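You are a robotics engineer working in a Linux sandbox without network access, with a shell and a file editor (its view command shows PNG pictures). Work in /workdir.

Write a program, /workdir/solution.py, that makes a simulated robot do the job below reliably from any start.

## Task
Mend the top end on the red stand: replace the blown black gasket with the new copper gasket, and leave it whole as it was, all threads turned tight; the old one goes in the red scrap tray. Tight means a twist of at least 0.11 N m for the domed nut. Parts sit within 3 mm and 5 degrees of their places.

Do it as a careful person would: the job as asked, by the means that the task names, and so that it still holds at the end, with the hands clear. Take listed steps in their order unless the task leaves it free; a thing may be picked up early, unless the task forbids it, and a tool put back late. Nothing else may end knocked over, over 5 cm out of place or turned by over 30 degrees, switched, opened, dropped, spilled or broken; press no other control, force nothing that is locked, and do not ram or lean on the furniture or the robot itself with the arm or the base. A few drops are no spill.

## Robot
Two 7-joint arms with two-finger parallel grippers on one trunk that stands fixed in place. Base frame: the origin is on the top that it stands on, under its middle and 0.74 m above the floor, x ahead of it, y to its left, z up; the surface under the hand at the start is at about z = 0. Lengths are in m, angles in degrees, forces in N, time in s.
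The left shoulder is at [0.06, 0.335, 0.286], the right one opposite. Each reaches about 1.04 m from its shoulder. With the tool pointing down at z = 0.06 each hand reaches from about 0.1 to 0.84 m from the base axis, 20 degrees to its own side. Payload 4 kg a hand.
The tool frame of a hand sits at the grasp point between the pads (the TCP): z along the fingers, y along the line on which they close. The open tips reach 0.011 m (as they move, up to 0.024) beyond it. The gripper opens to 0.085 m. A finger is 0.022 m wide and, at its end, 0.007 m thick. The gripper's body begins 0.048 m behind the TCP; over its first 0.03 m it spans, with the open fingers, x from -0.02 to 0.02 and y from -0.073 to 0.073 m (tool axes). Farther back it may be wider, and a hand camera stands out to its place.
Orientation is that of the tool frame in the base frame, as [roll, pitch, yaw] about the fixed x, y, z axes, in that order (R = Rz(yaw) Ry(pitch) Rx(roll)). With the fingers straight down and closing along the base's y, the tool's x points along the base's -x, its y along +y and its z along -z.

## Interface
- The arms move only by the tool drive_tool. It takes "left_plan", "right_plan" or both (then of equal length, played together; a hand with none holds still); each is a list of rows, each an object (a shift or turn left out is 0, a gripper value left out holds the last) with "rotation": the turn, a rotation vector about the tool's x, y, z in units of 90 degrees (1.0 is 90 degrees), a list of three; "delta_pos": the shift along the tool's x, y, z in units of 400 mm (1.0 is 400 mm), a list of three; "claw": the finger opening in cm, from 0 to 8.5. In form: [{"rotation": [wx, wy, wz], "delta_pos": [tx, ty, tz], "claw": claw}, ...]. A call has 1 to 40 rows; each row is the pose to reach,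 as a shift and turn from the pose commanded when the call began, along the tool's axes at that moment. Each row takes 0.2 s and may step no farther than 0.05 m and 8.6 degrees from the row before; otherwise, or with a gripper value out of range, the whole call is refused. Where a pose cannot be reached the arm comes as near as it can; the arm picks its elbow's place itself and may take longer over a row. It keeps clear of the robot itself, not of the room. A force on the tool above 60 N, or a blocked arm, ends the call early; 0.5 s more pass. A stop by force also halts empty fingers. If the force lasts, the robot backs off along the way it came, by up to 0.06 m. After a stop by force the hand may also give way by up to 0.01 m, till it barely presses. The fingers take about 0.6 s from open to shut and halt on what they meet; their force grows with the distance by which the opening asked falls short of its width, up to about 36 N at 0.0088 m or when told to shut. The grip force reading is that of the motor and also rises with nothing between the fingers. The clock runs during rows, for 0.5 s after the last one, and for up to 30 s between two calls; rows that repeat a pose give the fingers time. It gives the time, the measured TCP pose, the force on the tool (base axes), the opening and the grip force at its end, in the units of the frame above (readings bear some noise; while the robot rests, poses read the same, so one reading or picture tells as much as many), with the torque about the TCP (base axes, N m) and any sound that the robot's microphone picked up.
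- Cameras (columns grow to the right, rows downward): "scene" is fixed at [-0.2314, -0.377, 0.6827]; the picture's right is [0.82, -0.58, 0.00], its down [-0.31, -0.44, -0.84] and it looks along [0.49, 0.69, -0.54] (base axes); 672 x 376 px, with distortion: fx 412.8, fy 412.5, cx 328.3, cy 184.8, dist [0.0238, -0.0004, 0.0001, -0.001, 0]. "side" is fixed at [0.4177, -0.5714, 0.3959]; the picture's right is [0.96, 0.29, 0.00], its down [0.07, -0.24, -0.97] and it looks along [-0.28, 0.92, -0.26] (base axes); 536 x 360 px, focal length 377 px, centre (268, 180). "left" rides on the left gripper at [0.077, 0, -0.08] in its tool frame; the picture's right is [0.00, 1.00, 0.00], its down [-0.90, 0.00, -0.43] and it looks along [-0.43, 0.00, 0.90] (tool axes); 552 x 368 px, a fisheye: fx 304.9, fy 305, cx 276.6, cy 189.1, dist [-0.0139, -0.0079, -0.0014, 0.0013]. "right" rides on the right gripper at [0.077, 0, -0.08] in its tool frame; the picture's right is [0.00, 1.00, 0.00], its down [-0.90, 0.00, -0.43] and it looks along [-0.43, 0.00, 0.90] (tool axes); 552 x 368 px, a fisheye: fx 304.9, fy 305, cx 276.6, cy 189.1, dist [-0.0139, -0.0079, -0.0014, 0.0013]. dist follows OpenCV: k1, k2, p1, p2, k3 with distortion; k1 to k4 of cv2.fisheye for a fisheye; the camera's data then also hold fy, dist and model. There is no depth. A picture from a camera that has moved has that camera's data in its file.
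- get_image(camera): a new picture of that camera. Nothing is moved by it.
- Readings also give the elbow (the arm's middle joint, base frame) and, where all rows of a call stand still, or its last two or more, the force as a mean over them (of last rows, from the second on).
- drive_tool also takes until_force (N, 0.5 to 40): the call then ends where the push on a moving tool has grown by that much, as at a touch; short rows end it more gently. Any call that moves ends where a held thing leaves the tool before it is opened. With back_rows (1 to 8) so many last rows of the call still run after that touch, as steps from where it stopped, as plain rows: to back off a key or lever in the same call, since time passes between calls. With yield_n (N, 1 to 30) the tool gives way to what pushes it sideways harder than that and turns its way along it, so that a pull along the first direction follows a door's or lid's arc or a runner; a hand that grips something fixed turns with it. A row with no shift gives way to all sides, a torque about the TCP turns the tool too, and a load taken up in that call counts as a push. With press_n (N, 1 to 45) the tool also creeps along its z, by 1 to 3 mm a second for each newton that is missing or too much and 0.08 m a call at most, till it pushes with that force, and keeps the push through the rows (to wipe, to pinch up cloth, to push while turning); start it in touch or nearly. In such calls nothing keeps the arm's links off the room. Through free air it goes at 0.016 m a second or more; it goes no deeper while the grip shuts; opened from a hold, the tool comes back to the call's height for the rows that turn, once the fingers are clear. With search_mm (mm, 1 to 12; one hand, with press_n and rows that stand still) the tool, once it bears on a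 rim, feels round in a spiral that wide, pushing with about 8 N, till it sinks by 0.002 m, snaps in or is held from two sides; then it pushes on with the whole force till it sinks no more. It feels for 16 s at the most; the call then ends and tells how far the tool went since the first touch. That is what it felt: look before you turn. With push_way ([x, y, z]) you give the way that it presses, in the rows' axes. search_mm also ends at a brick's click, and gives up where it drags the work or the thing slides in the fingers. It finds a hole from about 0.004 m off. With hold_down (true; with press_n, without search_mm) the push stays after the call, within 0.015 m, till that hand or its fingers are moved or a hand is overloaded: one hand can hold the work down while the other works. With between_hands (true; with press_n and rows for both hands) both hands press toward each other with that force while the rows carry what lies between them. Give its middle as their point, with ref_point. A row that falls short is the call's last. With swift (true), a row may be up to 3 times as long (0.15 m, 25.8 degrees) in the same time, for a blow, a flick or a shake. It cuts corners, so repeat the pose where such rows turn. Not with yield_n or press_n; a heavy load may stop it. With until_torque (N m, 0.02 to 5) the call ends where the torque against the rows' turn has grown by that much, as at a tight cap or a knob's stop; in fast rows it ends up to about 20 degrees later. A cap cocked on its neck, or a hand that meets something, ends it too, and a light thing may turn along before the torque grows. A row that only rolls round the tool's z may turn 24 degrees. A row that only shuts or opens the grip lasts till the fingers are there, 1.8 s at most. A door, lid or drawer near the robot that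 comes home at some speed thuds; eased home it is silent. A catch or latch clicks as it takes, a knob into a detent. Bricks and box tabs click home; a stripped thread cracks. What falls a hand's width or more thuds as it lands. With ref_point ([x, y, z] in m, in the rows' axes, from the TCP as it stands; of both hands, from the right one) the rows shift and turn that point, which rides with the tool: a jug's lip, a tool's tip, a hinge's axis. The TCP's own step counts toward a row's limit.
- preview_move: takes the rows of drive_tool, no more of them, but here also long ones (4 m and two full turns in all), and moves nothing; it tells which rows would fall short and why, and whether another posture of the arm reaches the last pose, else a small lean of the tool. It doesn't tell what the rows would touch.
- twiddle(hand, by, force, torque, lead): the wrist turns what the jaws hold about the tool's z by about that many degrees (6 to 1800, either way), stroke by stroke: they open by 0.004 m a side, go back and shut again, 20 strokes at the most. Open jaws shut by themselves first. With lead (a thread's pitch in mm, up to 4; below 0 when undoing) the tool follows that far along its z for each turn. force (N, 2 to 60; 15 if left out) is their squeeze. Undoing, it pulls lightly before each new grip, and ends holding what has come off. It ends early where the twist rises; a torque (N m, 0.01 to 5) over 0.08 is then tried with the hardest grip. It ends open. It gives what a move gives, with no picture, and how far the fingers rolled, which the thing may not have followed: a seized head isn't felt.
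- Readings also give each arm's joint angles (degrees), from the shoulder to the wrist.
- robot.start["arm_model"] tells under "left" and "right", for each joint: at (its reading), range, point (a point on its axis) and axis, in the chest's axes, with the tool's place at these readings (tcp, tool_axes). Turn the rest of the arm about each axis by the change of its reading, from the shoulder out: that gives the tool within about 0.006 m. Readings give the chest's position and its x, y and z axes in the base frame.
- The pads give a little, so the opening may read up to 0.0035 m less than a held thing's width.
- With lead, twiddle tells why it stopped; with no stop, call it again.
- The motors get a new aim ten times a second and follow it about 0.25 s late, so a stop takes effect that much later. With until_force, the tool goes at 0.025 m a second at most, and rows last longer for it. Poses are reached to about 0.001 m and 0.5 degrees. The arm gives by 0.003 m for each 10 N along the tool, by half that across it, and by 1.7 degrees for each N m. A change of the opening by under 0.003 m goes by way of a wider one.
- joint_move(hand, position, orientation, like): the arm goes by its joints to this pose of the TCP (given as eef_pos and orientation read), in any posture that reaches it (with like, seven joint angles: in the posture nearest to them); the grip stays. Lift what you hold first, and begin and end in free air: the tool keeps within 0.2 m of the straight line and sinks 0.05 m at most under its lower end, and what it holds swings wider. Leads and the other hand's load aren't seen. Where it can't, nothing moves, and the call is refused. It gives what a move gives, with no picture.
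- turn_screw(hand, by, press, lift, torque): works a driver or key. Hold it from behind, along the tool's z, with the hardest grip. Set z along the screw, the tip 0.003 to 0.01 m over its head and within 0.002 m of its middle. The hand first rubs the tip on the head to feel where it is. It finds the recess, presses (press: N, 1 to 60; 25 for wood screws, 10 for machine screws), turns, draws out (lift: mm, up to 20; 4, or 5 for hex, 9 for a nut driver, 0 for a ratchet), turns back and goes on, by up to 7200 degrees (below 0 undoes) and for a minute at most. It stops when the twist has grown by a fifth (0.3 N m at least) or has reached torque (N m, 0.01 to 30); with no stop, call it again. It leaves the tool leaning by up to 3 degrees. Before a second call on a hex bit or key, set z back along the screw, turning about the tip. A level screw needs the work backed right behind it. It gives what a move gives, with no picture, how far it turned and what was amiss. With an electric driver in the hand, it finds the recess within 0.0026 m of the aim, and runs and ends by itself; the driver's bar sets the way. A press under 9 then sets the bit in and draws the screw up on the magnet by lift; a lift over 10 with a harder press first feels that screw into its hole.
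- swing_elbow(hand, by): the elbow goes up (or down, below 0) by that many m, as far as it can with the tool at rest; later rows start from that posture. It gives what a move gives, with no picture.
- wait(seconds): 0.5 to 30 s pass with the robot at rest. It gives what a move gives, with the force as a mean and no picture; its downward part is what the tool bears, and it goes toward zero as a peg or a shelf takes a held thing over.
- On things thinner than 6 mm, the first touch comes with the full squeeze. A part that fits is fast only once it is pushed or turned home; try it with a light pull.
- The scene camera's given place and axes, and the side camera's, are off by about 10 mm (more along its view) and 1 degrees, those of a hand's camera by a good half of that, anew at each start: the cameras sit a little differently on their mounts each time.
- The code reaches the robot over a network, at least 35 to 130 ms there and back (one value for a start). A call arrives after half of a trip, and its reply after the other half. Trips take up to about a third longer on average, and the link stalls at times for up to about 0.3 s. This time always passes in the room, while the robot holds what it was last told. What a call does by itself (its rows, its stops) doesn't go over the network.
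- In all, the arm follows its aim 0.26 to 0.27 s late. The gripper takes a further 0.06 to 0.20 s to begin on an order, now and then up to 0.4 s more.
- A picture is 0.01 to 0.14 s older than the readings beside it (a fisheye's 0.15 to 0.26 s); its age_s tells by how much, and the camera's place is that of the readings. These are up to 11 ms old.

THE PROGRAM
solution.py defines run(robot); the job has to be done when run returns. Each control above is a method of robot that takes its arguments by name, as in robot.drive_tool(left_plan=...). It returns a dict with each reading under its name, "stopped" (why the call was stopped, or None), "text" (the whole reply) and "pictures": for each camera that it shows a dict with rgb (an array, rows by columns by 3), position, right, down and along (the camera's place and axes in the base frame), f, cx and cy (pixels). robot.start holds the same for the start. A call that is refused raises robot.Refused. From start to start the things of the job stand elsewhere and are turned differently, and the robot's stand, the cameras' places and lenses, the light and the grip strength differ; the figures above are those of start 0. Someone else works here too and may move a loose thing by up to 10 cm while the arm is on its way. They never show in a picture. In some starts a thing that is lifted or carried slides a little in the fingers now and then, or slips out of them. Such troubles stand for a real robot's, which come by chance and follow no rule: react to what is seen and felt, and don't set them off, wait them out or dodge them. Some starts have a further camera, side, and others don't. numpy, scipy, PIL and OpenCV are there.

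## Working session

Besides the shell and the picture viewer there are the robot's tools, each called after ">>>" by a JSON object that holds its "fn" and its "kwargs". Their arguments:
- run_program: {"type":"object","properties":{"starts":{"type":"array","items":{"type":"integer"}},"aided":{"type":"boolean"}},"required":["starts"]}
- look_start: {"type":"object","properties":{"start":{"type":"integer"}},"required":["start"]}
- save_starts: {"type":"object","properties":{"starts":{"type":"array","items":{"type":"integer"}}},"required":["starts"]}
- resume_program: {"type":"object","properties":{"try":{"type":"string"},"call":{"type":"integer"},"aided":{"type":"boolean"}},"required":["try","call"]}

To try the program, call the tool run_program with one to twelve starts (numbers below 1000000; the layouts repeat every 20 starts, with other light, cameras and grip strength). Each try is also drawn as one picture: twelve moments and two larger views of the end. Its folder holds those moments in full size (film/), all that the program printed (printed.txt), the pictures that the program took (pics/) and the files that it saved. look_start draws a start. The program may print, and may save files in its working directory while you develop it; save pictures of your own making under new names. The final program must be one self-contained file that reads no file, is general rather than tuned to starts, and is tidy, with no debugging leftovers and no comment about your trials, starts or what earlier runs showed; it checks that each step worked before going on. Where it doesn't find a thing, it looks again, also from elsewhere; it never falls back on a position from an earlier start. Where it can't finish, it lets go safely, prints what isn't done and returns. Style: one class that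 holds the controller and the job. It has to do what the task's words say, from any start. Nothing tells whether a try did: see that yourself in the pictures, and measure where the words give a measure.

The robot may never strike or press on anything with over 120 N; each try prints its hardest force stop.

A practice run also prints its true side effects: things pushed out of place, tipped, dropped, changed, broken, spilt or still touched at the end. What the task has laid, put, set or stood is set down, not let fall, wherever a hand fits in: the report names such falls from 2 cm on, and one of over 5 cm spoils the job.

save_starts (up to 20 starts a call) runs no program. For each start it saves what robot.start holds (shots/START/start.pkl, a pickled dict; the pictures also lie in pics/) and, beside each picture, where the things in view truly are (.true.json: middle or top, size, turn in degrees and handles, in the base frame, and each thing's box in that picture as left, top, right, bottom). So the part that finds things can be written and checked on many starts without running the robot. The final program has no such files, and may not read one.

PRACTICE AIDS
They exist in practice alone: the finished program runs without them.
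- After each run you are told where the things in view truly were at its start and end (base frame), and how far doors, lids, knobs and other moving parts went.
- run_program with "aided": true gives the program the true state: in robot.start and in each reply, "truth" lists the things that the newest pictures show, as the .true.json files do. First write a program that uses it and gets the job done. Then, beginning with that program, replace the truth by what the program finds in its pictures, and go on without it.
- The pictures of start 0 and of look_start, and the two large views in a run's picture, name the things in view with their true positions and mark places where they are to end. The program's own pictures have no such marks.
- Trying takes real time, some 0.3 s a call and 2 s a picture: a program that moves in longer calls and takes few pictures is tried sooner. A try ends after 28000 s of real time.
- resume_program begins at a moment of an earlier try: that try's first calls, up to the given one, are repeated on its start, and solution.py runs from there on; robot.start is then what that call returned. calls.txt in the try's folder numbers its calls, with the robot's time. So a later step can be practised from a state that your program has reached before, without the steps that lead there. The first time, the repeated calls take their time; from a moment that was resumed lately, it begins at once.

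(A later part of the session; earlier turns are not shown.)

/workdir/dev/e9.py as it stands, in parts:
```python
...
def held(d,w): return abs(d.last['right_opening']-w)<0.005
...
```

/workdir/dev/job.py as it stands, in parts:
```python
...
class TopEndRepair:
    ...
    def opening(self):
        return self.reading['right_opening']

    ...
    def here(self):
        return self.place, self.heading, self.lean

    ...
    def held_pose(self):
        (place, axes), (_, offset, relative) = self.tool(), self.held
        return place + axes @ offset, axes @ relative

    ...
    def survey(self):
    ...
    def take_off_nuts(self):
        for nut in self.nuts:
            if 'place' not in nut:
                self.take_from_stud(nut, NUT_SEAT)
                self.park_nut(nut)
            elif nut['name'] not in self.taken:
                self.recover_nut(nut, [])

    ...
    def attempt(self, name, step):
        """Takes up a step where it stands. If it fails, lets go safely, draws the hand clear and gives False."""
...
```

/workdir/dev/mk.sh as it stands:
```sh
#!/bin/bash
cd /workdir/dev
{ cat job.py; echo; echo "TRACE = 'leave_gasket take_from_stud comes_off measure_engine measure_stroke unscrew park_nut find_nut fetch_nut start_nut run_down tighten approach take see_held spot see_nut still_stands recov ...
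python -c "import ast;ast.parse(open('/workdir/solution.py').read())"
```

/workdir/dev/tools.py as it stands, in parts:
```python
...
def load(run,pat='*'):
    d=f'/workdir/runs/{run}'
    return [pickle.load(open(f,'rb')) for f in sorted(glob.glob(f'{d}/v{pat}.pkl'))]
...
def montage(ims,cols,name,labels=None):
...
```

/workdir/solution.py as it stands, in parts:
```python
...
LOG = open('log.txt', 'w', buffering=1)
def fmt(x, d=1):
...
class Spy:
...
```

```bash
cd /workdir; sed -E 's/ J\[.*//; s/STOP stopped in row ([0-9]+).*/STOP \1/' runs/036_start146/log.txt | cut -c1-170
```

```text
#4 689.0 travel<approach n3 [331.0,156.6,144.4] h99.5 F[-0.2,-1.1,0.1] M[0.01,0.01,-0.01] o78.2 g0.1   
#5 689.9 settle<travel n1 [330.8,154.8,145.4] h99.5 F[-0.5,0.5,0.3] M[0.0,-0.02,0.01] o78.2 g0.1   
#6 690.7 settle<travel n1 [330.8,156.7,144.4] h100.1 F[-0.3,-0.3,-0.8] M[-0.01,-0.01,-0.01] o78.2 g0.0   
   PIC 0 put_on_head.approach
  = spot(head [331.3,154.0,0.0] 0.030) -> [331.0,154.6,0.3]/[0.0,0.0,9.8] 
  = approach(head) -> ([331.0,154.6,0.3]/[0.0,0.0,9.8] ([330.6,156.6,59.8] 99.798 0)) 
   PIC 1 put_on_head.straighten_carrier
#10 693.1 straighten_carrier<put_on_head n4 [335.1,132.4,144.4] h100.0 F[0.6,-1.0,0.5] M[0.0,-0.01,0.01] o78.2 g0.1   
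#11 697.0 feel<straighten_carrier n16 [335.0,132.2,85.0] h100.0 F[-0.1,0.7,0.6] M[0.0,0.02,0.02] o78.2 g0.0 {'until_force': 6}  
#12 698.9 grip<straighten_carrier n2 [335.0,132.2,84.9] h100.1 F[0.8,-0.1,-0.7] M[-0.02,0.01,-0.01] o65.9 g33.2   
#13 700.3 feel<straighten_carrier n4 [335.4,132.2,93.3] h100.1 F[-0.6,-0.1,-1.8] M[-0.05,-0.01,0.04] o65.9 g32.6 {'until_force': 10}  
   PIC 2 straighten_carrier.see_held
  = see_held() -> True [331.4,155.4,9.0]/[0.4,-0.0,9.7] rel [23.4,-0.1,84.4]/[-179.7,-0.1,90.4]
#15 701.5 straighten_carrier<put_on_head n2 [338.0,133.4,92.3] h93.4 F[-0.6,0.5,-2.7] M[-0.04,-0.01,0.0] o65.9 g32.5   
#16 702.4 settle<straighten_carrier n1 [338.4,133.0,92.7] h93.4 F[0.7,0.1,-0.3] M[-0.04,0.01,-0.03] o65.9 g33.2   
#17 704.0 feel<put_down n21 [339.1,133.0,85.2] h93.4 F[0.4,0.3,-2.1] M[-0.05,0.0,0.01] o65.9 g32.6 {'until_force': 8} STOP 5
#18 705.2 grip<release n2 [339.1,133.1,85.2] h93.4 F[0.1,0.7,0.7] M[0.02,0.0,-0.02] o80.3 g0.1   
#19 706.8 put_down<straighten_carrier n5 [340.0,132.6,135.1] h93.4 F[-0.8,-0.6,-0.2] M[0.02,-0.02,0.01] o80.3 g0.0   
  = put_down() -> None 
  = straighten_carrier([331.0,154.6,0.3]/[0.0,0.0,9.8]) -> True 
#23 711.6 travel<approach n19 [337.7,157.5,144.3] h92.9 F[-0.3,-0.5,-0.8] M[-0.01,0.0,0.02] o78.8 g0.1   
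   PIC 3 put_on_head.approach
  = spot(head [337.3,155.4,0.0] 0.030) -> [337.1,155.3,-0.4]/[0.0,0.0,3.1] 
  = approach(head) -> ([337.1,155.3,-0.4]/[0.0,0.0,3.1] ([337.0,157.3,59.1] 93.123 0)) 
   PIC 4 put_on_head.straighten_carrier
  = straighten_carrier([337.1,155.3,-0.4]/[0.0,0.0,3.1]) -> False 
#27 713.2 take<put_on_head n1 [337.6,157.6,144.6] h92.9 F[-0.1,0.3,-0.1] M[0.02,0.02,0.0] o78.8 g0.0   
#28 718.6 feel<take n23 [337.4,157.0,59.3] h92.9 F[-0.2,-0.8,-0.8] M[0.02,0.0,-0.02] o78.8 g0.1 {'until_force': 8.5}  
#29 720.6 grip<take n2 [337.3,156.9,59.1] h93.1 F[0.0,-0.2,-0.5] M[0.09,0.35,0.0] o65.2 g32.5   
#30 722.0 feel<take n4 [337.4,156.9,70.4] h93.1 F[-0.2,0.0,-9.0] M[-0.01,-0.01,0.03] o65.2 g32.8 {'until_force': 25}  
   PIC 5 take.see_held
  = see_held() -> True [337.5,155.3,11.2]/[-0.3,0.0,3.3] rel [-1.5,-0.1,59.2]/[179.8,-0.1,89.8]
  = take(head [337.1,155.3,-0.4]/[0.0,0.0,3.1] ([337.0,157.3,59.1] 93.123 0)) -> True 
#34 727.8 travel<lower_onto_studs n23 [185.8,155.1,260.6] h90.0 F[-0.9,0.5,-10.0] M[-0.05,0.01,-0.01] o65.2 g32.4   
   PIC 6 lower_onto_studs.see_held
  = see_held() -> True [186.1,153.5,201.9]/[-0.2,0.0,0.2] rel [-1.5,0.2,58.7]/[179.9,-0.1,89.8]
#36 729.1 lower_onto_studs<put_on_head n2 [185.3,155.8,257.0] h90.1 F[-0.5,-0.4,-10.3] M[-0.02,-0.01,0.04] o65.2 g32.8   
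#37 730.0 settle<lower_onto_studs n1 [186.1,154.8,257.1] h90.0 F[-0.3,-0.9,-9.6] M[-0.04,-0.02,0.0] o65.2 g32.8   
#38 731.0 settle<lower_onto_studs n1 [184.6,155.1,257.9] h90.1 F[-0.3,-0.3,-10.7] M[-0.04,-0.01,-0.01] o65.2 g32.8   
#39 737.5 feel<lower_onto_studs n28 [184.9,155.7,156.1] h90.0 F[0.9,0.2,-8.9] M[0.01,0.01,0.0] o65.2 g33.1 {'until_force': 8.0} STOP 28
   PIC 7 lower_onto_studs.see_held
  = see_held() -> True [184.5,154.0,97.6]/[-0.3,-0.0,-0.0] rel [-2.0,-0.5,58.5]/[179.4,-0.1,90.0]
#41 738.9 grip<release n2 [185.0,155.6,156.5] h90.0 F[-0.6,0.1,-0.3] M[0.01,0.03,-0.02] o79.8 g0.0   
  = lower_onto_studs([185.3,154.2,97.0]/[0.0,0.0,0.2] 0.065 8) -> True 
#45 741.1 travel<approach n6 [184.9,155.9,242.6] h90.1 F[0.1,0.3,-0.3] M[-0.02,0.0,0.03] o77.8 g0.1   
   PIC 8 put_on_head.approach
  = spot(head [184.5,154.0,97.6] 0.030) -> [184.8,154.5,97.2]/[0.0,0.0,-0.0] 
  = approach(head) -> ([184.8,154.5,97.2]/[0.0,0.0,-0.0] ([184.8,156.5,156.7] 89.955 0)) 
```

```bash
cd /workdir/dev; cp job.py job_v9.py; python mock2.py 1 2>&1 | tail -2 | cut -c1-120; cat x5.py; cat > x12.py <<'E'

class Dropper(TopEndRepair):
    drops, rng = {}, None
    def drive(self, way, **options):
        name = self.held[0]['name'] if self.held else None
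        if name and not options and len(way) > 12 and self.drops.get(name, 0) > 0:
            k = int(self.rng.integers(3, min(len(way) - 1, 15))); self.drops[name] -= 1; wide = self.opening() + 0.012
            super().drive(way[:k] + [(*w[:3], wide) for w in way[k:k + 2]])
            print('DROP', name, k, len(way), fmt(self.held_pose()), 'engine', fmt(self.engine[0]), file=LOG)
            super().drive([(*self.here(), 0.0)] * 3); self.reading = {**self.reading, "stopped": "left the tool"}
            return False
        return super().drive(way, **options)
def run(robot):
    spy = Spy(robot); c = Dropper(spy); c.rng = np.random.default_rng(int(robot.start['pictures']['right']['rgb'].sum()) % 100000)
    def step(name, f):
        ok = any(c.attempt(name, f) for _ in range(2)); print(name, ok); return ok
    try:
        c.survey(); c.take_off_nuts()
        c.drops = {'head': 1}
        if step('off', c.take_off_head):
            c.drops = {'head': 1}; step('on', c.put_on_head)
    except Exception as e:
        print(repr(e)); print(traceback.format_exc(), file=LOG)
E
./mk.sh straighten_carrier; cat x12.py >> ../solution.py
```

```text
           ~~~~~~~~~~~~~^^^^^^^^^^^
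KeyError: 'casting'

def run(robot):
    spy = Spy(robot); c = TopEndRepair(spy); rng = np.random.default_rng(int(robot.start['pictures']['right']['rgb'].sum()) % 100000)
    def T(tag):
        r = spy.get_image(camera='right'); studs = np.array([n['stud'] for n in c.nuts[1:]])
        L = [x for x in r['truth'] if 'domed' in x['name'] and apart(studs, np.array(x['centre'])).min() > 0.003]
        print('TRUTH', tag, [(x.get('centre'), x.get('tilt')) for x in L], file=LOG)
    try:
        c.survey(); nut = c.nuts[0]; c.take_from_stud(nut, NUT_SEAT)
        for k in range(4):
            spot = level(nut['stud'], 0.24) + turn('z', rng.uniform(0, 360)) @ (rng.uniform(0.003, 0.045), 0, 0)
            c.measure_stroke(nut); c.travel(spot, c.heading)
            print('DROP', fmt(spot - c.engine[0]), file=LOG); c.grip(c.opening() + 0.008); c.drive([(*c.here(), 0.0)] * 3); T('dropped')
            c.park_nut(nut); T('recovered')
            for _ in range(4):
                if c.fetch_nut(nut): break
            T('fetched'); print('OFF', fmt(c.tool()[0]), file=LOG)
        c.park_nut(nut); print('all recovered')
    except Exception as e:
        print(repr(e)); print('FAIL', repr(e), file=LOG); print(traceback.format_exc(), file=LOG); c.give_up()
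```

```bash
cd /workdir/dev; grep -n "truth\[\|def best_fit\|def spot\|def search" mock2.py mock.py | head; python mock2.py 1 2>&1 | tail -8 | cut -c1-160
```

```text
mock2.py:77:    def best_fit(s,v,m,g,free,least=0.5):
mock2.py:80:    def spot(s,v,m,near,r):
    ^^^^^^^^^^^^^^^^
  File "/workdir/dev/job.py", line 1269, in <genexpr>
    casting, carrier = (self.best_fit(view, model, self.search(view, model, level(pose[0]), 0.016, yaws, 0.001), 'xyZ')
                        ~~~~~~~~~~~~~^^^^^^^^^^^^^^^^^^^^^^^^^^^^^^^^^^^^^^^^^^^^^^^^^^^^^^^^^^^^^^^^^^^^^^^^^^^^^^^^^^
  File "/workdir/dev/mock2.py", line 79, in best_fit
    return s.world.poses[m['name']]
           ~~~~~~~~~~~~~^^^^^^^^^^^
KeyError: 'casting'
```

>>> {"fn": "run_program", "kwargs": {"starts": [100,101,102,103,104,105,106,107]}}

```text
start 100: the program ran to its end; ended at 698 s after 261 calls; force stops 0; side effects: none; picture: runs/037_start100/film.png
truly, at the start (base frame, m): new copper gasket middle [0.328, 0.023, 0.021], turned -78.0 degrees; finned cylinder head middle [0.184, 0.208, 0.129], turned -90.0 degrees; camshaft middle [0.185, 0.215, 0.151], turned -90.0 degrees; rocker carrier middle [0.185, 0.205, 0.162], turned -90.0 degrees; domed nut middle [0.161, 0.234, 0.182], turned -90.0 degrees; domed nut middle [0.209, 0.234, 0.182], turned -90.0 degrees; domed nut middle [0.161, 0.176, 0.182], turned -90.0 degrees; domed nut middle [0.209, 0.176, 0.182], turned -90.0 degrees; blown black gasket middle [0.185, 0.195, 0.097], turned -90.0 degrees; scrap tray top [0.172, 0.015, 0.004], turned -90.0 degrees; top end leaflet middle [0.511, 0.147, 0.133], turned -94.0 degrees; wooden gasket rest middle [0.325, 0.038, 0.01], turned -78.0 degrees; steel parts pan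 middle [0.315, 0.38, 0.008], turned -90.0 degrees; folded grey shorts middle [0.342, 0.711, 0.024], turned 1.0 degrees; ramp plate middle [0.35, -0.15, 0.007], turned -90.0 degrees; folded grey shorts middle [0.356, 0.704, 0.008], turned -1.0 degrees
truly, at the end (base frame, m): new copper gasket middle [0.328, 0.023, 0.021], turned -78.0 degrees; finned cylinder head middle [0.285, 0.27, 0.028], turned -100.0 degrees; camshaft middle [0.348, 0.214, 0.017], turned -79.0 degrees; rocker carrier middle [0.419, 0.174, 0.033], turned -89.0 degrees; domed nut middle [0.381, 0.133, 0.009], turned -15.0 degrees; domed nut middle [0.333, 0.118, 0.009], turned -135.0 degrees; domed nut middle [0.264, -0.011, 0.009], turned 120.0 degrees; domed nut middle [0.281, 0.115, 0.009], turned -150.0 degrees; blown black gasket middle [0.185, 0.195, 0.097], turned -90.0 degrees; scrap tray top [0.172, 0.015, 0.004], turned -90.0 degrees; beige shorts middle [0.038, 0.711, 0.028], its own corners (two of the hem, then the upper outer ends) [[-0.037, 0.703, 0.001], [0.053, 0.804, 0.002], [0.003, 0.761, 0.023], [0.137, 0.75, 0.001]], the middle of its top edge [0.099, 0.765, 0.017], 20% lying open; top end leaflet middle [0.546, 0.137, 0.133], turned -92.0 degrees; wooden gasket rest middle [0.325, 0.038, 0.01], turned -78.0 degrees; ramp plate middle [0.35, -0.15, 0.007], turned -90.0 degrees; black starter ratchet middle [0.25, -0.15, 0.005], turned -90.0 degrees
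Could not off: the head is nowhere to be seen.
Could not off: the head is nowhere to be seen.
off False

start 101: the program ran to its end; ended at 675 s after 282 calls; force stops 0; side effects: none; picture: runs/037_start101/film.png
truly, at the start (base frame, m): new copper gasket middle [0.415, -0.07, 0.021], turned -90.0 degrees; finned cylinder head middle [0.284, 0.108, 0.129], turned -90.0 degrees; camshaft middle [0.285, 0.115, 0.151], turned -90.0 degrees; rocker carrier middle [0.285, 0.105, 0.162], turned -90.0 degrees; domed nut middle [0.261, 0.134, 0.182], turned -90.0 degrees; domed nut middle [0.309, 0.134, 0.182], turned -90.0 degrees; domed nut middle [0.261, 0.076, 0.182], turned -90.0 degrees; domed nut middle [0.309, 0.076, 0.182], turned -90.0 degrees; blown black gasket middle [0.285, 0.095, 0.097], turned -90.0 degrees; scrap tray top [0.281, -0.058, 0.004], turned -99.0 degrees; wooden gasket rest middle [0.415, -0.055, 0.01], turned -90.0 degrees; red scrap tray middle [0.281, -0.058, 0.012], turned -99.0 degrees; top end leaflet middle [0.596, 0.035, 0.133], turned -86.0 degrees; long steel sleeve middle [0.275, -0.255, 0.02], turned -90.0 degrees; black starter ratchet middle [0.35, -0.25, 0.005], turned -90.0 degrees; ramp plate middle [0.45, -0.25, 0.007], turned -90.0 degrees
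truly, at the end (base frame, m): new copper gasket middle [0.415, -0.07, 0.021], turned -90.0 degrees; finned cylinder head middle [0.285, 0.108, 0.129], turned -90.0 degrees; camshaft middle [0.286, 0.116, 0.151], turned -90.0 degrees; rocker carrier middle [0.286, 0.105, 0.162], turned -90.0 degrees; domed nut middle [0.29, 0.225, 0.009], turned -60.0 degrees; domed nut middle [0.395, 0.164, 0.009], turned -60.0 degrees; domed nut middle [0.169, -0.012, 0.009], turned -75.0 degrees; domed nut middle [0.397, 0.026, 0.009], turned -135.0 degrees; blown black gasket middle [0.285, 0.095, 0.097], turned -90.0 degrees; scrap tray top [0.281, -0.058, 0.004], turned -99.0 degrees; red scrap tray middle [0.281, -0.058, 0.012], turned -99.0 degrees; wooden gasket rest middle [0.415, -0.055, 0.01], turned -90.0 degrees; steel parts pan middle [0.415, 0.28, 0.008], turned -90.0 degrees; top end leaflet middle [0.596, 0.035, 0.133], turned -86.0 degrees; beige shorts middle [0.138, 0.611, 0.028], its own corners (two of the hem, then the upper outer ends) [[0.063, 0.603, 0.001], [0.153, 0.704, 0.002], [0.103, 0.661, 0.023], [0.237, 0.65, 0.001]], the middle of its top edge [0.199, 0.665, 0.017], 20% lying open; long steel sleeve middle [0.275, -0.255, 0.02], turned -90.0 degrees
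off True
The rocker carrier has shifted on the head: setting it right.
The rocker carrier has shifted on the head: setting it right.
on True

start 102: the program ran to its end; ended at 830 s after 505 calls; force stops 0; side effects: none; picture: runs/037_start102/film.png
truly, at the start (base frame, m): new copper gasket middle [0.308, 0.114, 0.021], turned -104.0 degrees; finned cylinder head middle [0.184, 0.209, 0.129], turned -90.0 degrees; camshaft middle [0.185, 0.215, 0.151], turned -90.0 degrees; rocker carrier middle [0.185, 0.205, 0.162], turned -90.0 degrees; domed nut middle [0.161, 0.234, 0.182], turned -90.0 degrees; domed nut middle [0.209, 0.234, 0.182], turned -90.0 degrees; domed nut middle [0.161, 0.176, 0.182], turned -90.0 degrees; domed nut middle [0.209, 0.176, 0.182], turned -90.0 degrees; blown black gasket middle [0.185, 0.195, 0.097], turned -90.0 degrees; scrap tray top [0.172, 0.015, 0.004], turned -90.0 degrees; top end leaflet middle [0.502, 0.215, 0.133], turned -95.0 degrees; wooden gasket rest middle [0.312, 0.129, 0.01], turned -104.0 degrees; steel parts pan middle [0.315, 0.38, 0.008], turned -90.0 degrees; red scrap tray middle [0.172, 0.015, 0.012], turned -90.0 degrees; ramp plate middle [0.35, -0.15, 0.007], turned -90.0 degrees; black starter ratchet middle [0.25, -0.15, 0.005], turned -90.0 degrees
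truly, at the end (base frame, m): new copper gasket middle [0.308, 0.114, 0.021], turned -104.0 degrees; finned cylinder head middle [0.064, 0.191, 0.032], turned -89.0 degrees; camshaft middle [0.065, 0.198, 0.054], turned -89.0 degrees; rocker carrier middle [0.064, 0.193, 0.067], turned -89.0 degrees; domed nut middle [0.294, 0.226, 0.009], turned -150.0 degrees; domed nut middle [0.345, 0.204, 0.009], turned -165.0 degrees; domed nut middle [0.328, -0.026, 0.009], turned -75.0 degrees; domed nut middle [0.284, -0.024, 0.009], turned 15.0 degrees; blown black gasket middle [0.184, 0.195, 0.097], turned -90.0 degrees; scrap tray top [0.172, 0.015, 0.004], turned -90.0 degrees; beige shorts middle [0.037, 0.711, 0.028], its own corners (two of the hem, then the upper outer ends) [[-0.037, 0.703, 0.001], [0.053, 0.804, 0.002], [0.003, 0.761, 0.023], [0.137, 0.75, 0.001]], the middle of its top edge [0.099, 0.765, 0.017], 20% lying open; ramp plate middle [0.35, -0.15, 0.007], turned -90.0 degrees; top end leaflet middle [0.502, 0.215, 0.133], turned -95.0 degrees; black starter ratchet middle [0.25, -0.15, 0.005], turned -90.0 degrees; wooden gasket rest middle [0.312, 0.129, 0.01], turned -104.0 degrees
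off True
The rocker carrier has shifted on the head: setting it right.
The rocker carrier has shifted on the head: setting it right.
The rocker carrier has shifted on the head: setting it right.
The rocker carrier has shifted on the head: setting it right.
The rocker carrier has shifted on the head: setting it right.
The rocker carrier has shifted on the head: setting it right.
The rocker carrier has shifted on the head: setting it right.
The rocker carrier has shifted on the head: setting it right.
Could not on: the head is nowhere to be seen.
The rocker carrier has shifted on the head: setting it right.
Could not on: the head is nowhere to be seen.
on False

start 103: the program ran to its end; ended at 646 s after 282 calls; force stops 0; side effects: none; picture: runs/037_start103/film.png
truly, at the start (base frame, m): new copper gasket middle [0.423, 0.019, 0.021], turned -80.0 degrees; finned cylinder head middle [0.284, 0.109, 0.129], turned -90.0 degrees; camshaft middle [0.285, 0.115, 0.151], turned -90.0 degrees; rocker carrier middle [0.285, 0.105, 0.162], turned -90.0 degrees; domed nut middle [0.261, 0.134, 0.182], turned -90.0 degrees; domed nut middle [0.309, 0.134, 0.182], turned -90.0 degrees; domed nut middle [0.261, 0.076, 0.182], turned -90.0 degrees; domed nut middle [0.309, 0.076, 0.182], turned -90.0 degrees; blown black gasket middle [0.285, 0.095, 0.097], turned -90.0 degrees; scrap tray top [0.272, -0.085, 0.004], turned -90.0 degrees; red scrap tray middle [0.272, -0.085, 0.012], turned -90.0 degrees; wooden gasket rest middle [0.421, 0.034, 0.01], turned -80.0 degrees; top end leaflet middle [0.61, 0.065, 0.133], turned -86.0 degrees; long steel sleeve middle [0.275, -0.255, 0.02], turned -90.0 degrees; steel parts pan middle [0.415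, 0.28, 0.008], turned -90.0 degrees; black starter ratchet middle [0.35, -0.25, 0.005], turned -90.0 degrees
truly, at the end (base frame, m): new copper gasket middle [0.423, 0.019, 0.021], turned -80.0 degrees; finned cylinder head middle [0.284, 0.108, 0.129], turned -90.0 degrees; camshaft middle [0.285, 0.113, 0.151], turned -90.0 degrees; rocker carrier middle [0.285, 0.104, 0.162], turned -90.0 degrees; domed nut middle [0.289, 0.226, 0.009], turned 0.0 degrees; domed nut middle [0.395, 0.168, 0.009], turned -90.0 degrees; domed nut middle [0.17, -0.011, 0.009], turned -75.0 degrees; domed nut middle [0.383, -0.102, 0.009], turned -15.0 degrees; blown black gasket middle [0.285, 0.095, 0.097], turned -90.0 degrees; scrap tray top [0.272, -0.085, 0.004], turned -90.0 degrees; wooden gasket rest middle [0.421, 0.034, 0.01], turned -80.0 degrees; red scrap tray middle [0.272, -0.085, 0.012], turned -90.0 degrees; steel parts pan middle [0.415, 0.28, 0.008], turned -90.0 degrees; top end leaflet middle [0.61, 0.065, 0.133], turned -86.0 degrees; beige shorts middle [0.137, 0.611, 0.028], its own corners (two of the hem, then the upper outer ends) [[0.063, 0.603, 0.001], [0.153, 0.704, 0.002], [0.103, 0.661, 0.023], [0.237, 0.65, 0.001]], the middle of its top edge [0.199, 0.665, 0.017], 20% lying open; long steel sleeve middle [0.275, -0.255, 0.02], turned -90.0 degrees
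off True
The rocker carrier has shifted on the head: setting it right.
The rocker carrier has shifted on the head: setting it right.
on True

start 104: the program ran to its end; ended at 738 s after 273 calls; force stops 0; side effects: none; picture: runs/037_start104/film.png
truly, at the start (base frame, m): new copper gasket middle [0.313, -0.055, 0.021], turned -88.0 degrees; finned cylinder head middle [0.184, 0.108, 0.129], turned -90.0 degrees; camshaft middle [0.185, 0.115, 0.151], turned -90.0 degrees; rocker carrier middle [0.185, 0.105, 0.162], turned -90.0 degrees; domed nut middle [0.161, 0.134, 0.182], turned -90.0 degrees; domed nut middle [0.209, 0.134, 0.182], turned -90.0 degrees; domed nut middle [0.161, 0.076, 0.182], turned -90.0 degrees; domed nut middle [0.209, 0.076, 0.182], turned -90.0 degrees; blown black gasket middle [0.185, 0.095, 0.097], turned -90.0 degrees; scrap tray top [0.172, -0.085, 0.004], turned -90.0 degrees; top end leaflet middle [0.501, 0.054, 0.133], turned -85.0 degrees
truly, at the end (base frame, m): new copper gasket middle [0.333, -0.069, 0.021], turned -75.0 degrees; finned cylinder head middle [0.274, 0.093, 0.047], turned -88.0 degrees; camshaft middle [0.388, 0.075, 0.036], turned 114.0 degrees; rocker carrier middle [0.27, -0.13, 0.027], turned 63.0 degrees; domed nut middle [0.221, 0.224, 0.009], turned 29.0 degrees; domed nut middle [0.361, 0.177, 0.009], turned 180.0 degrees; domed nut middle [0.393, -0.13, 0.009], turned 120.0 degrees; domed nut middle [0.381, 0.024, 0.009], turned 135.0 degrees; blown black gasket middle [0.185, 0.095, 0.097], turned -90.0 degrees; scrap tray top [0.165, -0.088, 0.004], turned -91.0 degrees; top end leaflet middle [0.512, 0.052, 0.133], turned -85.0 degrees; beige shorts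 middle [0.038, 0.611, 0.028], its own corners (two of the hem, then the upper outer ends) [[-0.037, 0.603, 0.001], [0.053, 0.704, 0.002], [0.003, 0.661, 0.023], [0.137, 0.65, 0.001]], the middle of its top edge [0.099, 0.665, 0.017], 20% lying open; wooden gasket rest middle [0.321, -0.058, 0.01], turned -74.0 degrees
Could not off: the head is nowhere to be seen.
Could not off: the head is nowhere to be seen.
off False

start 105: the program ran to its end; ended at 797 s after 316 calls; force stops 0; side effects: none; picture: runs/037_start105/film.png
truly, at the start (base frame, m): new copper gasket middle [0.326, 0.077, 0.021], turned -89.0 degrees; finned cylinder head middle [0.184, 0.209, 0.129], turned -90.0 degrees; camshaft middle [0.185, 0.215, 0.151], turned -90.0 degrees; rocker carrier middle [0.185, 0.205, 0.162], turned -90.0 degrees; domed nut middle [0.161, 0.234, 0.182], turned -90.0 degrees; domed nut middle [0.209, 0.234, 0.182], turned -90.0 degrees; domed nut middle [0.161, 0.176, 0.182], turned -90.0 degrees; domed nut middle [0.209, 0.176, 0.182], turned -90.0 degrees; blown black gasket middle [0.185, 0.195, 0.097], turned -90.0 degrees; scrap tray top [0.172, 0.015, 0.004], turned -90.0 degrees; wooden gasket rest middle [0.325, 0.092, 0.01], turned -89.0 degrees; top end leaflet middle [0.513, 0.25, 0.133], turned -86.0 degrees; red scrap tray middle [0.172, 0.015, 0.012], turned -90.0 degrees; steel parts pan middle [0.315, 0.38, 0.008], turned -90.0 degrees; ramp plate middle [0.35, -0.15, 0.007], turned -90.0 degrees; black starter ratchet middle [0.25, -0.15, 0.005], turned -90.0 degrees
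truly, at the end (base frame, m): new copper gasket middle [0.288, 0.014, 0.021], turned -134.0 degrees; finned cylinder head middle [0.399, 0.11, 0.028], turned -176.0 degrees; camshaft middle [0.395, 0.225, 0.029], turned -92.0 degrees; rocker carrier middle [0.407, 0.204, 0.025], turned -79.0 degrees; domed nut middle [0.41, 0.024, 0.009], turned 15.0 degrees; domed nut middle [0.419, 0.184, 0.009], turned -48.0 degrees; domed nut middle [0.368, -0.048, 0.009], turned 44.0 degrees; domed nut middle [0.285, -0.051, 0.009], turned 15.0 degrees; blown black gasket middle [0.185, 0.195, 0.097], turned -90.0 degrees; scrap tray top [0.172, 0.015, 0.004], turned -90.0 degrees; beige shorts middle [0.037, 0.711, 0.028], its own corners (two of the hem, then the upper outer ends) [[-0.037, 0.703, 0.001], [0.053, 0.804, 0.002], [0.003, 0.761, 0.023], [0.137, 0.75, 0.001]], the middle of its top edge [0.099, 0.765, 0.017], 20% lying open; wooden gasket rest middle [0.319, 0.043, 0.01], turned -104.0 degrees; ramp plate middle [0.35, -0.15, 0.007], turned -90.0 degrees; black starter ratchet middle [0.25, -0.15, 0.005], turned -90.0 degrees
Could not off: the head is nowhere to be seen.
Could not off: the head is nowhere to be seen.
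off False

start 106: the program ran to its end; ended at 611 s after 249 calls; force stops 0; side effects: none; picture: runs/037_start106/film.png
truly, at the start (base frame, m): new copper gasket middle [0.318, 0.024, 0.021], turned -97.0 degrees; finned cylinder head middle [0.184, 0.158, 0.129], turned -90.0 degrees; camshaft middle [0.185, 0.165, 0.151], turned -90.0 degrees; rocker carrier middle [0.185, 0.155, 0.162], turned -90.0 degrees; domed nut middle [0.161, 0.184, 0.182], turned -90.0 degrees; domed nut middle [0.209, 0.184, 0.182], turned -90.0 degrees; domed nut middle [0.161, 0.126, 0.182], turned -90.0 degrees; domed nut middle [0.209, 0.126, 0.182], turned -90.0 degrees; blown black gasket middle [0.185, 0.145, 0.097], turned -90.0 degrees; scrap tray top [0.172, -0.035, 0.004], turned -90.0 degrees; top end leaflet middle [0.496, 0.204, 0.133], turned -94.0 degrees; wooden gasket rest middle [0.32, 0.04, 0.01], turned -97.0 degrees; steel parts pan middle [0.315, 0.33, 0.008], turned -90.0 degrees; folded grey shorts middle [0.342, 0.661, 0.024], turned 1.0 degrees; red scrap tray middle [0.172, -0.035, 0.012], turned -90.0 degrees
truly, at the end (base frame, m): new copper gasket middle [0.318, 0.024, 0.021], turned -97.0 degrees; finned cylinder head middle [0.185, 0.159, 0.129], turned -90.0 degrees; camshaft middle [0.186, 0.165, 0.151], turned -90.0 degrees; rocker carrier middle [0.185, 0.156, 0.162], turned -90.0 degrees; domed nut middle [0.353, -0.103, 0.009], turned 45.0 degrees; domed nut middle [0.294, 0.238, 0.009], turned -150.0 degrees; domed nut middle [0.279, -0.104, 0.009], turned 15.0 degrees; domed nut middle [0.392, -0.053, 0.009], turned -75.0 degrees; blown black gasket middle [0.185, 0.145, 0.097], turned -90.0 degrees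; scrap tray top [0.172, -0.035, 0.004], turned -90.0 degrees; wooden gasket rest middle [0.32, 0.04, 0.01], turned -97.0 degrees; red scrap tray middle [0.172, -0.035, 0.012], turned -90.0 degrees; steel parts pan middle [0.315, 0.33, 0.008], turned -90.0 degrees; top end leaflet middle [0.496, 0.204, 0.133], turned -94.0 degrees; beige shorts middle [0.038, 0.661, 0.028], its own corners (two of the hem, then the upper outer ends) [[-0.037, 0.653, 0.001], [0.053, 0.754, 0.002], [0.003, 0.711, 0.023], [0.137, 0.7, 0.001]], the middle of its top edge [0.099, 0.715, 0.017], 20% lying open; long steel sleeve middle [0.175, -0.205, 0.02], turned -90.0 degrees
off True
on True

start 107: the program ran to its end; ended at 676 s after 296 calls; force stops 0; side effects: none; picture: runs/037_start107/film.png
truly, at the start (base frame, m): new copper gasket middle [0.412, 0.085, 0.021], turned -90.0 degrees; finned cylinder head middle [0.284, 0.208, 0.129], turned -90.0 degrees; camshaft middle [0.285, 0.215, 0.151], turned -90.0 degrees; rocker carrier middle [0.285, 0.205, 0.162], turned -90.0 degrees; domed nut middle [0.261, 0.234, 0.182], turned -90.0 degrees; domed nut middle [0.309, 0.234, 0.182], turned -90.0 degrees; domed nut middle [0.261, 0.176, 0.182], turned -90.0 degrees; domed nut middle [0.309, 0.176, 0.182], turned -90.0 degrees; blown black gasket middle [0.285, 0.195, 0.097], turned -90.0 degrees; scrap tray top [0.272, 0.015, 0.004], turned -90.0 degrees; wooden gasket rest middle [0.412, 0.1, 0.01], turned -90.0 degrees; red scrap tray middle [0.272, 0.015, 0.012], turned -90.0 degrees; top end leaflet middle [0.585, 0.192, 0.133], turned -91.0 degrees; long steel sleeve middle [0.275, -0.155, 0.02], turned -90.0 degrees; black starter ratchet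 middle [0.35, -0.15, 0.005], turned -90.0 degrees
truly, at the end (base frame, m): new copper gasket middle [0.412, 0.085, 0.021], turned -90.0 degrees; finned cylinder head middle [0.284, 0.208, 0.129], turned -90.0 degrees; camshaft middle [0.285, 0.214, 0.151], turned -90.0 degrees; rocker carrier middle [0.285, 0.204, 0.162], turned -90.0 degrees; domed nut middle [0.262, -0.036, 0.011], turned 47.0 degrees; domed nut middle [0.394, 0.193, 0.009], turned -90.0 degrees; domed nut middle [0.159, 0.06, 0.009], turned 0.0 degrees; domed nut middle [0.386, -0.05, 0.009], turned 15.0 degrees; blown black gasket middle [0.285, 0.195, 0.097], turned -90.0 degrees; scrap tray top [0.275, 0.012, 0.004], turned -92.0 degrees; wooden gasket rest middle [0.412, 0.1, 0.01], turned -90.0 degrees; red scrap tray middle [0.275, 0.012, 0.012], turned -92.0 degrees; steel parts pan middle [0.415, 0.38, 0.008], turned -90.0 degrees; top end leaflet middle [0.585, 0.192, 0.133], turned -91.0 degrees; beige shorts middle [0.138, 0.711, 0.028], its own corners (two of the hem, then the upper outer ends) [[0.063, 0.703, 0.001], [0.153, 0.804, 0.002], [0.103, 0.761, 0.023], [0.237, 0.75, 0.001]], the middle of its top edge [0.199, 0.765, 0.017], 20% lying open; long steel sleeve middle [0.275, -0.155, 0.02], turned -90.0 degrees
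off True
The rocker carrier has shifted on the head: setting it right.
The rocker carrier has shifted on the head: setting it right.
on True
```

```bash
cd /workdir; sed -i "s/return s.world.poses\[m\['name'\]\]/return s.world.poses.get(m['name'], s.world.poses['head'])/" dev/mock2.py; grep -h DROP runs/037*/log.txt | cut -c1-90; f=runs/037_start102/log.txt; n=$(grep -n "DROP" $f | head -1 | cut -d: -f1); sed -n "$n,\$p" $f | grep -vE "settle<|preview|PIC.*see_held|None $" | sed -E 's/ J\[.*//; s/STOP stopped in row ([0-9]+).*/STOP \1/; s/ M\[[^ ]*//' | cut -c1-140 | head -64
```

```text
DROP head 6 22 [294.5,204.3,201.2]/[0.7,0.1,0.5] engine [184.7,204.6,0.0]
DROP head 8 22 [157.7,102.0,201.7]/[0.0,-0.2,-0.3] engine [285.8,104.6,0.0]
DROP head 9 22 [160.0,101.9,201.3]/[0.0,-0.0,-0.4] engine [285.8,104.6,0.0]
DROP head 7 25 [43.1,163.5,202.8]/[0.5,-0.1,-0.1] engine [184.4,205.5,0.0]
DROP head 11 21 [88.0,177.3,202.8]/[-0.7,-0.0,0.6] engine [184.4,205.5,0.0]
DROP head 12 22 [154.3,104.5,154.0]/[-0.2,-0.1,0.5] engine [285.7,105.4,0.0]
DROP head 4 22 [155.6,99.7,131.3]/[-0.0,-0.1,0.5] engine [285.7,105.4,0.0]
DROP head 4 22 [253.0,97.8,202.7]/[-0.2,-0.2,-0.5] engine [185.7,104.7,0.0]
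DROP head 3 22 [227.7,209.1,204.2]/[-0.1,0.2,0.2] engine [185.9,205.8,0.0]
DROP head 13 22 [341.2,155.6,128.9]/[0.4,-0.3,-0.4] engine [185.8,154.5,0.0]
DROP head 3 23 [343.2,152.1,105.7]/[-0.2,-0.1,-0.0] engine [185.8,154.5,0.0]
DROP head 10 25 [106.5,139.5,202.4]/[0.3,-0.2,0.2] engine [285.7,204.4,0.0]
DROP head 13 24 [185.3,163.2,204.7]/[-0.0,-0.2,0.2] engine [285.7,204.4,0.0]
DROP head 7 25 [43.1,163.5,202.8]/[0.5,-0.1,-0.1] engine [184.4,205.5,0.0]
#182 533.6 travel<set_down n3 [43.6,166.4,262.7] h90.0 F[-0.9,0.1,-0.2] o0.1 g32.0   
  = set_down(head [184.4,205.5,0.0] dict (90.071) 0 8) -> False 
#183 535.2 grip<release n2 [43.7,166.7,262.7] h90.0 F[1.0,0.3,-0.9] o26.0 g0.2   
#184 536.8 put_down<park_head n5 [43.6,167.2,312.6] h90.0 F[0.2,0.7,1.5] o26.0 g0.0   
#188 538.6 travel<approach n5 [43.9,165.4,348.6] h90.0 F[-0.7,-1.0,-0.3] o78.4 g0.0   
   PIC 13 take_off_head.approach
  = spot(head [43.2,163.7,202.3] 0.030) -> [65.7,172.0,-3.6]/[0.0,0.0,-0.2] 
#197 547.8 travel<approach n31 [65.4,173.4,139.4] h-90.1 F[0.6,-0.4,0.3] o78.4 g0.1   
   PIC 14 take_off_head.approach
  = spot(head [65.7,172.0,-3.6] 0.030) -> [64.8,174.7,-0.0]/[0.0,0.0,1.3] 
  = approach(head) -> ([64.8,174.7,-0.0]/[0.0,0.0,1.3] ([64.8,176.7,59.5] -88.742 0)) 
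#209 551.4 travel<approach n3 [65.7,176.0,143.7] h-88.8 F[1.3,0.4,0.0] o78.4 g0.1   
   PIC 15 put_on_head.approach
  = spot(head [64.8,174.7,-0.0] 0.030) -> [65.1,174.8,0.4]/[0.0,0.0,1.2] 
  = approach(head) -> ([65.1,174.8,0.4]/[0.0,0.0,1.2] ([65.0,176.8,59.9] -88.765 0)) 
   PIC 16 put_on_head.straighten_carrier
#217 555.7 straighten_carrier<put_on_head n4 [62.6,197.1,144.3] h-88.9 F[-0.5,-0.1,0.5] o78.4 g0.0   
#220 561.4 feel<straighten_carrier n16 [62.6,198.0,84.8] h-88.4 F[-0.2,0.1,0.5] o78.4 g0.1 {'until_force': 6}  
#221 562.8 grip<straighten_carrier n2 [63.1,197.9,85.4] h-88.4 F[-0.4,0.3,-0.1] o65.8 g39.5   
#222 564.0 feel<straighten_carrier n3 [63.4,197.9,93.4] h-88.4 F[-0.5,1.0,-2.0] o65.8 g39.2 {'until_force': 10}  
  = see_held() -> True [64.2,174.3,8.0]/[-0.1,0.0,2.1] rel [23.8,-0.1,85.3]/[179.8,-0.0,-90.5]
#224 565.1 straighten_carrier<put_on_head n2 [65.4,194.0,93.0] h-89.1 F[0.3,0.0,-2.3] o65.8 g39.1   
#227 568.4 feel<put_down n21 [65.9,196.2,84.9] h-89.7 F[-0.1,0.5,-0.6] o65.8 g39.2 {'until_force': 8} STOP 5
#228 569.6 grip<release n2 [65.1,195.5,85.1] h-89.6 F[0.6,0.4,-0.4] o80.5 g0.1   
#229 571.2 put_down<straighten_carrier n5 [65.6,195.3,135.4] h-89.6 F[0.1,0.0,0.6] o80.5 g0.0   
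  = straighten_carrier([65.1,174.8,0.4]/[0.0,0.0,1.2]) -> True 
#235 576.0 travel<approach n19 [67.2,174.3,144.3] h-89.2 F[0.2,0.4,-0.5] o78.5 g0.0   
   PIC 18 put_on_head.approach
  = spot(head [66.3,171.6,0.0] 0.030) -> [66.0,171.6,0.6]/[0.0,0.0,1.0] 
  = approach(head) -> ([66.0,171.6,0.6]/[0.0,0.0,1.0] ([65.9,173.6,60.1] -89.050 0)) 
   PIC 19 put_on_head.straighten_carrier
  = straighten_carrier([66.0,171.6,0.6]/[0.0,0.0,1.0]) -> False 
#242 578.5 take<put_on_head n1 [65.1,173.3,144.2] h-89.2 F[0.3,-0.3,-0.1] o78.5 g0.1   
#245 585.5 feel<take n23 [67.3,172.8,61.8] h-88.7 F[0.0,0.3,0.6] o78.5 g0.1 {'until_force': 8.5}  
#246 587.4 grip<take n2 [66.8,173.5,62.1] h-88.7 F[1.1,1.5,0.5] o65.3 g39.5   
#247 588.8 feel<take n4 [65.6,173.1,74.1] h-88.6 F[-0.6,0.1,-10.0] o65.3 g39.6 {'until_force': 25}  
  = see_held() -> True [64.7,170.2,11.8]/[-0.8,-0.0,1.0] rel [2.9,1.4,62.3]/[179.2,-0.4,-89.6]
  = take(head [66.0,171.6,0.6]/[0.0,0.0,1.0] ([65.9,173.6,60.1] -89.050 0)) -> True 
#251 592.9 travel<lower_onto_studs n13 [88.9,180.1,265.1] h-89.0 F[-0.6,-0.5,0.3] o78.1 g0.0   {'heard': 'thud'}
DROP head 11 21 [88.0,177.3,202.8]/[-0.7,-0.0,0.6] engine [184.4,205.5,0.0]
#252 594.6 travel<lower_onto_studs n3 [89.3,179.3,265.4] h-89.0 F[-0.1,0.1,0.2] o0.0 g31.8   
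  = lower_onto_studs([184.4,205.5,97.0]/[0.0,0.0,-0.0] 0.065 8) -> False 
#253 595.5 put_on_head<attempt n1 [89.3,179.3,265.3] h-89.0 F[0.0,-0.2,0.4] o0.0 g32.2   
#254 596.9 grip<release n2 [89.3,179.3,265.3] h-89.0 F[0.3,0.3,-0.2] o25.9 g0.1   
#255 598.5 put_down<park_head n5 [89.1,179.3,314.7] h-89.0 F[-0.6,0.5,-0.4] o25.9 g0.0   
#259 605.1 travel<approach n26 [86.9,178.7,349.0] h90.9 F[-0.2,-1.1,0.1] o78.6 g0.1   
   PIC 21 put_on_head.approach
  = spot(head [88.4,176.6,203.0] 0.030) -> [61.9,171.1,-6.2]/[0.0,0.0,2.1] 
#268 614.1 travel<approach n31 [62.5,172.9,138.9] h-88.1 F[0.3,-0.6,1.2] o78.6 g0.1   
   PIC 22 put_on_head.approach
  = spot(head [61.9,171.1,-6.2] 0.030) -> [64.2,171.7,0.6]/[0.0,0.0,1.5] 
  = approach(head) -> ([64.2,171.7,0.6]/[0.0,0.0,1.5] ([64.2,173.7,60.1] -88.484 0)) 
   PIC 23 put_on_head.straighten_carrier
#275 617.3 straighten_carrier<put_on_head n4 [60.9,195.2,138.3] h-87.5 F[-1.1,-0.4,0.6] o78.6 g0.0   
#276 620.9 feel<straighten_carrier n15 [61.7,197.1,84.9] h-87.5 F[0.2,-0.1,0.7] o78.6 g0.1 {'until_force': 6}  
#277 622.7 grip<straighten_carrier n2 [61.7,197.1,85.0] h-87.5 F[0.3,0.5,0.0] o65.9 g39.7   
#278 623.9 feel<straighten_carrier n3 [61.6,195.5,92.2] h-87.5 F[0.4,-0.7,-1.6] o65.9 g39.9 {'until_force': 10}  
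  = see_held() -> True [62.4,170.7,6.9]/[-0.5,-0.0,2.4] rel [24.8,0.6,85.3]/[179.5,-0.2,-89.9]
#280 625.0 straighten_carrier<put_on_head n2 [64.6,196.0,92.2] h-88.5 F[0.2,0.6,-1.7] o65.9 g39.5   
#283 628.2 feel<put_down n21 [65.0,196.8,85.2] h-88.6 F[0.0,1.0,-2.0] o65.9 g39.6 {'until_force': 8} STOP 5
#284 629.9 grip<release n2 [64.0,196.3,85.4] h-88.6 F[0.5,0.5,0.3] o80.5 g0.1   
#285 631.5 put_down<straighten_carrier n5 [64.0,195.9,133.9] h-88.5 F[0.0,-0.3,-0.1] o80.5 g0.3   
  = straighten_carrier([64.2,171.7,0.6]/[0.0,0.0,1.5]) -> True 
```

```bash
cd /workdir/dev; f=../runs/037_start102/log.txt; n=$(grep -n "^#285" $f | head -1 | cut -d: -f1); sed -n "$n,\$p" $f | grep -E "PIC|= |feel|grip" | grep -v "None $" | sed -E 's/ J\[.*//; s/STOP stopped in row ([0-9]+).*/STOP \1/; s/ M\[[^ ]*//' | cut -c1-120 | head -44; python w1.py 037_start102; python -c "
from tools import *
P=load('037_start102')
ids=[i for i,p in enumerate(P) if p['tag'].endswith('straighten_carrier')][1:7]
montage([cv2.resize(P[i]['rgb'][30:330,100:450],None,fx=1.3,fy=1.3,interpolation=cv2.INTER_CUBIC) for i in ids],3,'a',ids)
"
```

```text
  = straighten_carrier([64.2,171.7,0.6]/[0.0,0.0,1.5]) -> True 
   PIC 25 put_on_head.approach
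  = spot(head [64.4,171.6,0.0] 0.030) -> [64.4,171.9,-0.2]/[0.0,0.0,1.6] 
  = approach(head) -> ([64.4,171.9,-0.2]/[0.0,0.0,1.6] ([64.4,173.9,59.3] -88.441 0)) 
   PIC 26 put_on_head.straighten_carrier
#298 642.4 feel<straighten_carrier n16 [64.2,194.2,84.7] h-88.6 F[-0.1,0.5,0.2] o78.4 g0.0 {'until_force': 6}  
#299 643.6 grip<straighten_carrier n2 [64.2,194.3,84.9] h-88.6 F[-0.2,0.1,0.1] o66.0 g39.1   
#300 644.8 feel<straighten_carrier n3 [63.2,195.1,92.6] h-88.6 F[-0.2,0.0,-1.1] o66.0 g39.2 {'until_force': 10}  
   PIC 27 straighten_carrier.see_held
  = see_held() -> True [63.7,172.2,7.6]/[-0.5,-0.1,1.4] rel [22.9,0.3,85.0]/[179.5,-0.1,-90.0]
#303 647.5 feel<put_down n21 [63.8,204.1,90.5] h-88.6 F[0.1,-0.2,-1.0] o66.0 g39.3 {'until_force': 8} STOP 3
#304 648.7 grip<release n2 [63.8,204.1,90.5] h-88.6 F[-0.6,0.5,-0.4] o80.6 g0.1   
  = straighten_carrier([64.4,171.9,-0.2]/[0.0,0.0,1.6]) -> True 
   PIC 28 put_on_head.approach
  = spot(head [64.1,180.8,0.0] 0.030) -> [64.2,179.3,0.7]/[0.0,0.0,1.4] 
  = approach(head) -> ([64.2,179.3,0.7]/[0.0,0.0,1.4] ([64.1,181.3,60.2] -88.598 0)) 
   PIC 29 put_on_head.straighten_carrier
#322 664.2 feel<straighten_carrier n16 [63.9,203.7,86.3] h-89.1 F[0.9,0.8,0.6] o78.3 g0.1 {'until_force': 6}  
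#323 665.9 grip<straighten_carrier n2 [63.9,203.6,86.4] h-89.2 F[-0.2,0.8,0.1] o65.8 g39.2   
#324 667.1 feel<straighten_carrier n3 [63.6,203.1,93.5] h-89.1 F[-0.3,0.6,-2.3] o65.8 g39.9 {'until_force': 10}  
   PIC 30 straighten_carrier.see_held
  = see_held() -> True [63.8,183.6,9.8]/[4.0,0.1,1.4] rel [19.5,0.2,83.7]/[-176.0,-0.2,-90.5]
#328 670.6 feel<put_down n20 [64.8,202.1,82.1] h-89.1 F[-0.7,1.0,-1.7] o65.8 g38.9 {'until_force': 8} STOP 5
#329 671.9 grip<release n2 [64.0,201.4,82.4] h-89.1 F[0.1,0.0,0.1] o79.9 g0.0   
  = straighten_carrier([64.2,179.3,0.7]/[0.0,0.0,1.4]) -> True 
   PIC 31 put_on_head.approach
  = spot(head [64.2,174.9,0.0] 0.030) -> [64.8,176.6,-0.4]/[0.0,0.0,1.7] 
  = approach(head) -> ([64.8,176.6,-0.4]/[0.0,0.0,1.7] ([64.7,178.6,59.1] -88.276 0)) 
   PIC 32 put_on_head.straighten_carrier
#346 686.2 feel<straighten_carrier n16 [64.4,199.1,85.1] h-88.1 F[-0.1,0.0,-0.8] o78.5 g0.1 {'until_force': 6}  
#347 688.2 grip<straighten_carrier n2 [64.2,198.8,84.9] h-88.1 F[0.4,-0.4,0.6] o65.9 g39.2   
#348 689.4 feel<straighten_carrier n3 [62.9,199.3,93.9] h-88.1 F[-0.5,-0.1,-1.7] o65.9 g39.4 {'until_force': 10}  
   PIC 33 straighten_carrier.see_held
  = see_held() -> True [63.8,176.1,8.5]/[-0.6,0.0,2.0] rel [23.6,0.2,85.3]/[179.2,-0.2,-90.1]
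#353 693.9 feel<put_down n21 [64.1,208.7,90.7] h-88.6 F[0.2,-0.7,-2.3] o65.9 g39.9 {'until_force': 8} STOP 4
#354 695.1 grip<release n2 [64.1,208.7,90.7] h-88.5 F[0.0,0.9,-0.5] o80.2 g0.0   
  = straighten_carrier([64.8,176.6,-0.4]/[0.0,0.0,1.7]) -> True 
   PIC 34 put_on_head.approach
  = spot(head [64.1,185.4,0.0] 0.030) -> [64.4,183.0,0.6]/[0.0,0.0,1.9] 
  = approach(head) -> ([64.4,183.0,0.6]/[0.0,0.0,1.9] ([64.3,185.0,60.1] -88.117 0)) 
   PIC 35 put_on_head.straighten_carrier
#370 709.1 feel<straighten_carrier n16 [64.6,206.9,84.1] h-88.5 F[0.3,-1.2,0.3] o78.2 g0.1 {'until_force': 6}  
#371 710.8 grip<straighten_carrier n2 [64.5,206.5,83.9] h-88.2 F[0.1,-0.9,0.3] o65.9 g39.4   
#372 712.0 feel<straighten_carrier n3 [62.7,206.6,92.4] h-88.2 F[0.5,0.2,-1.9] o65.9 g39.5 {'until_force': 10}  
```

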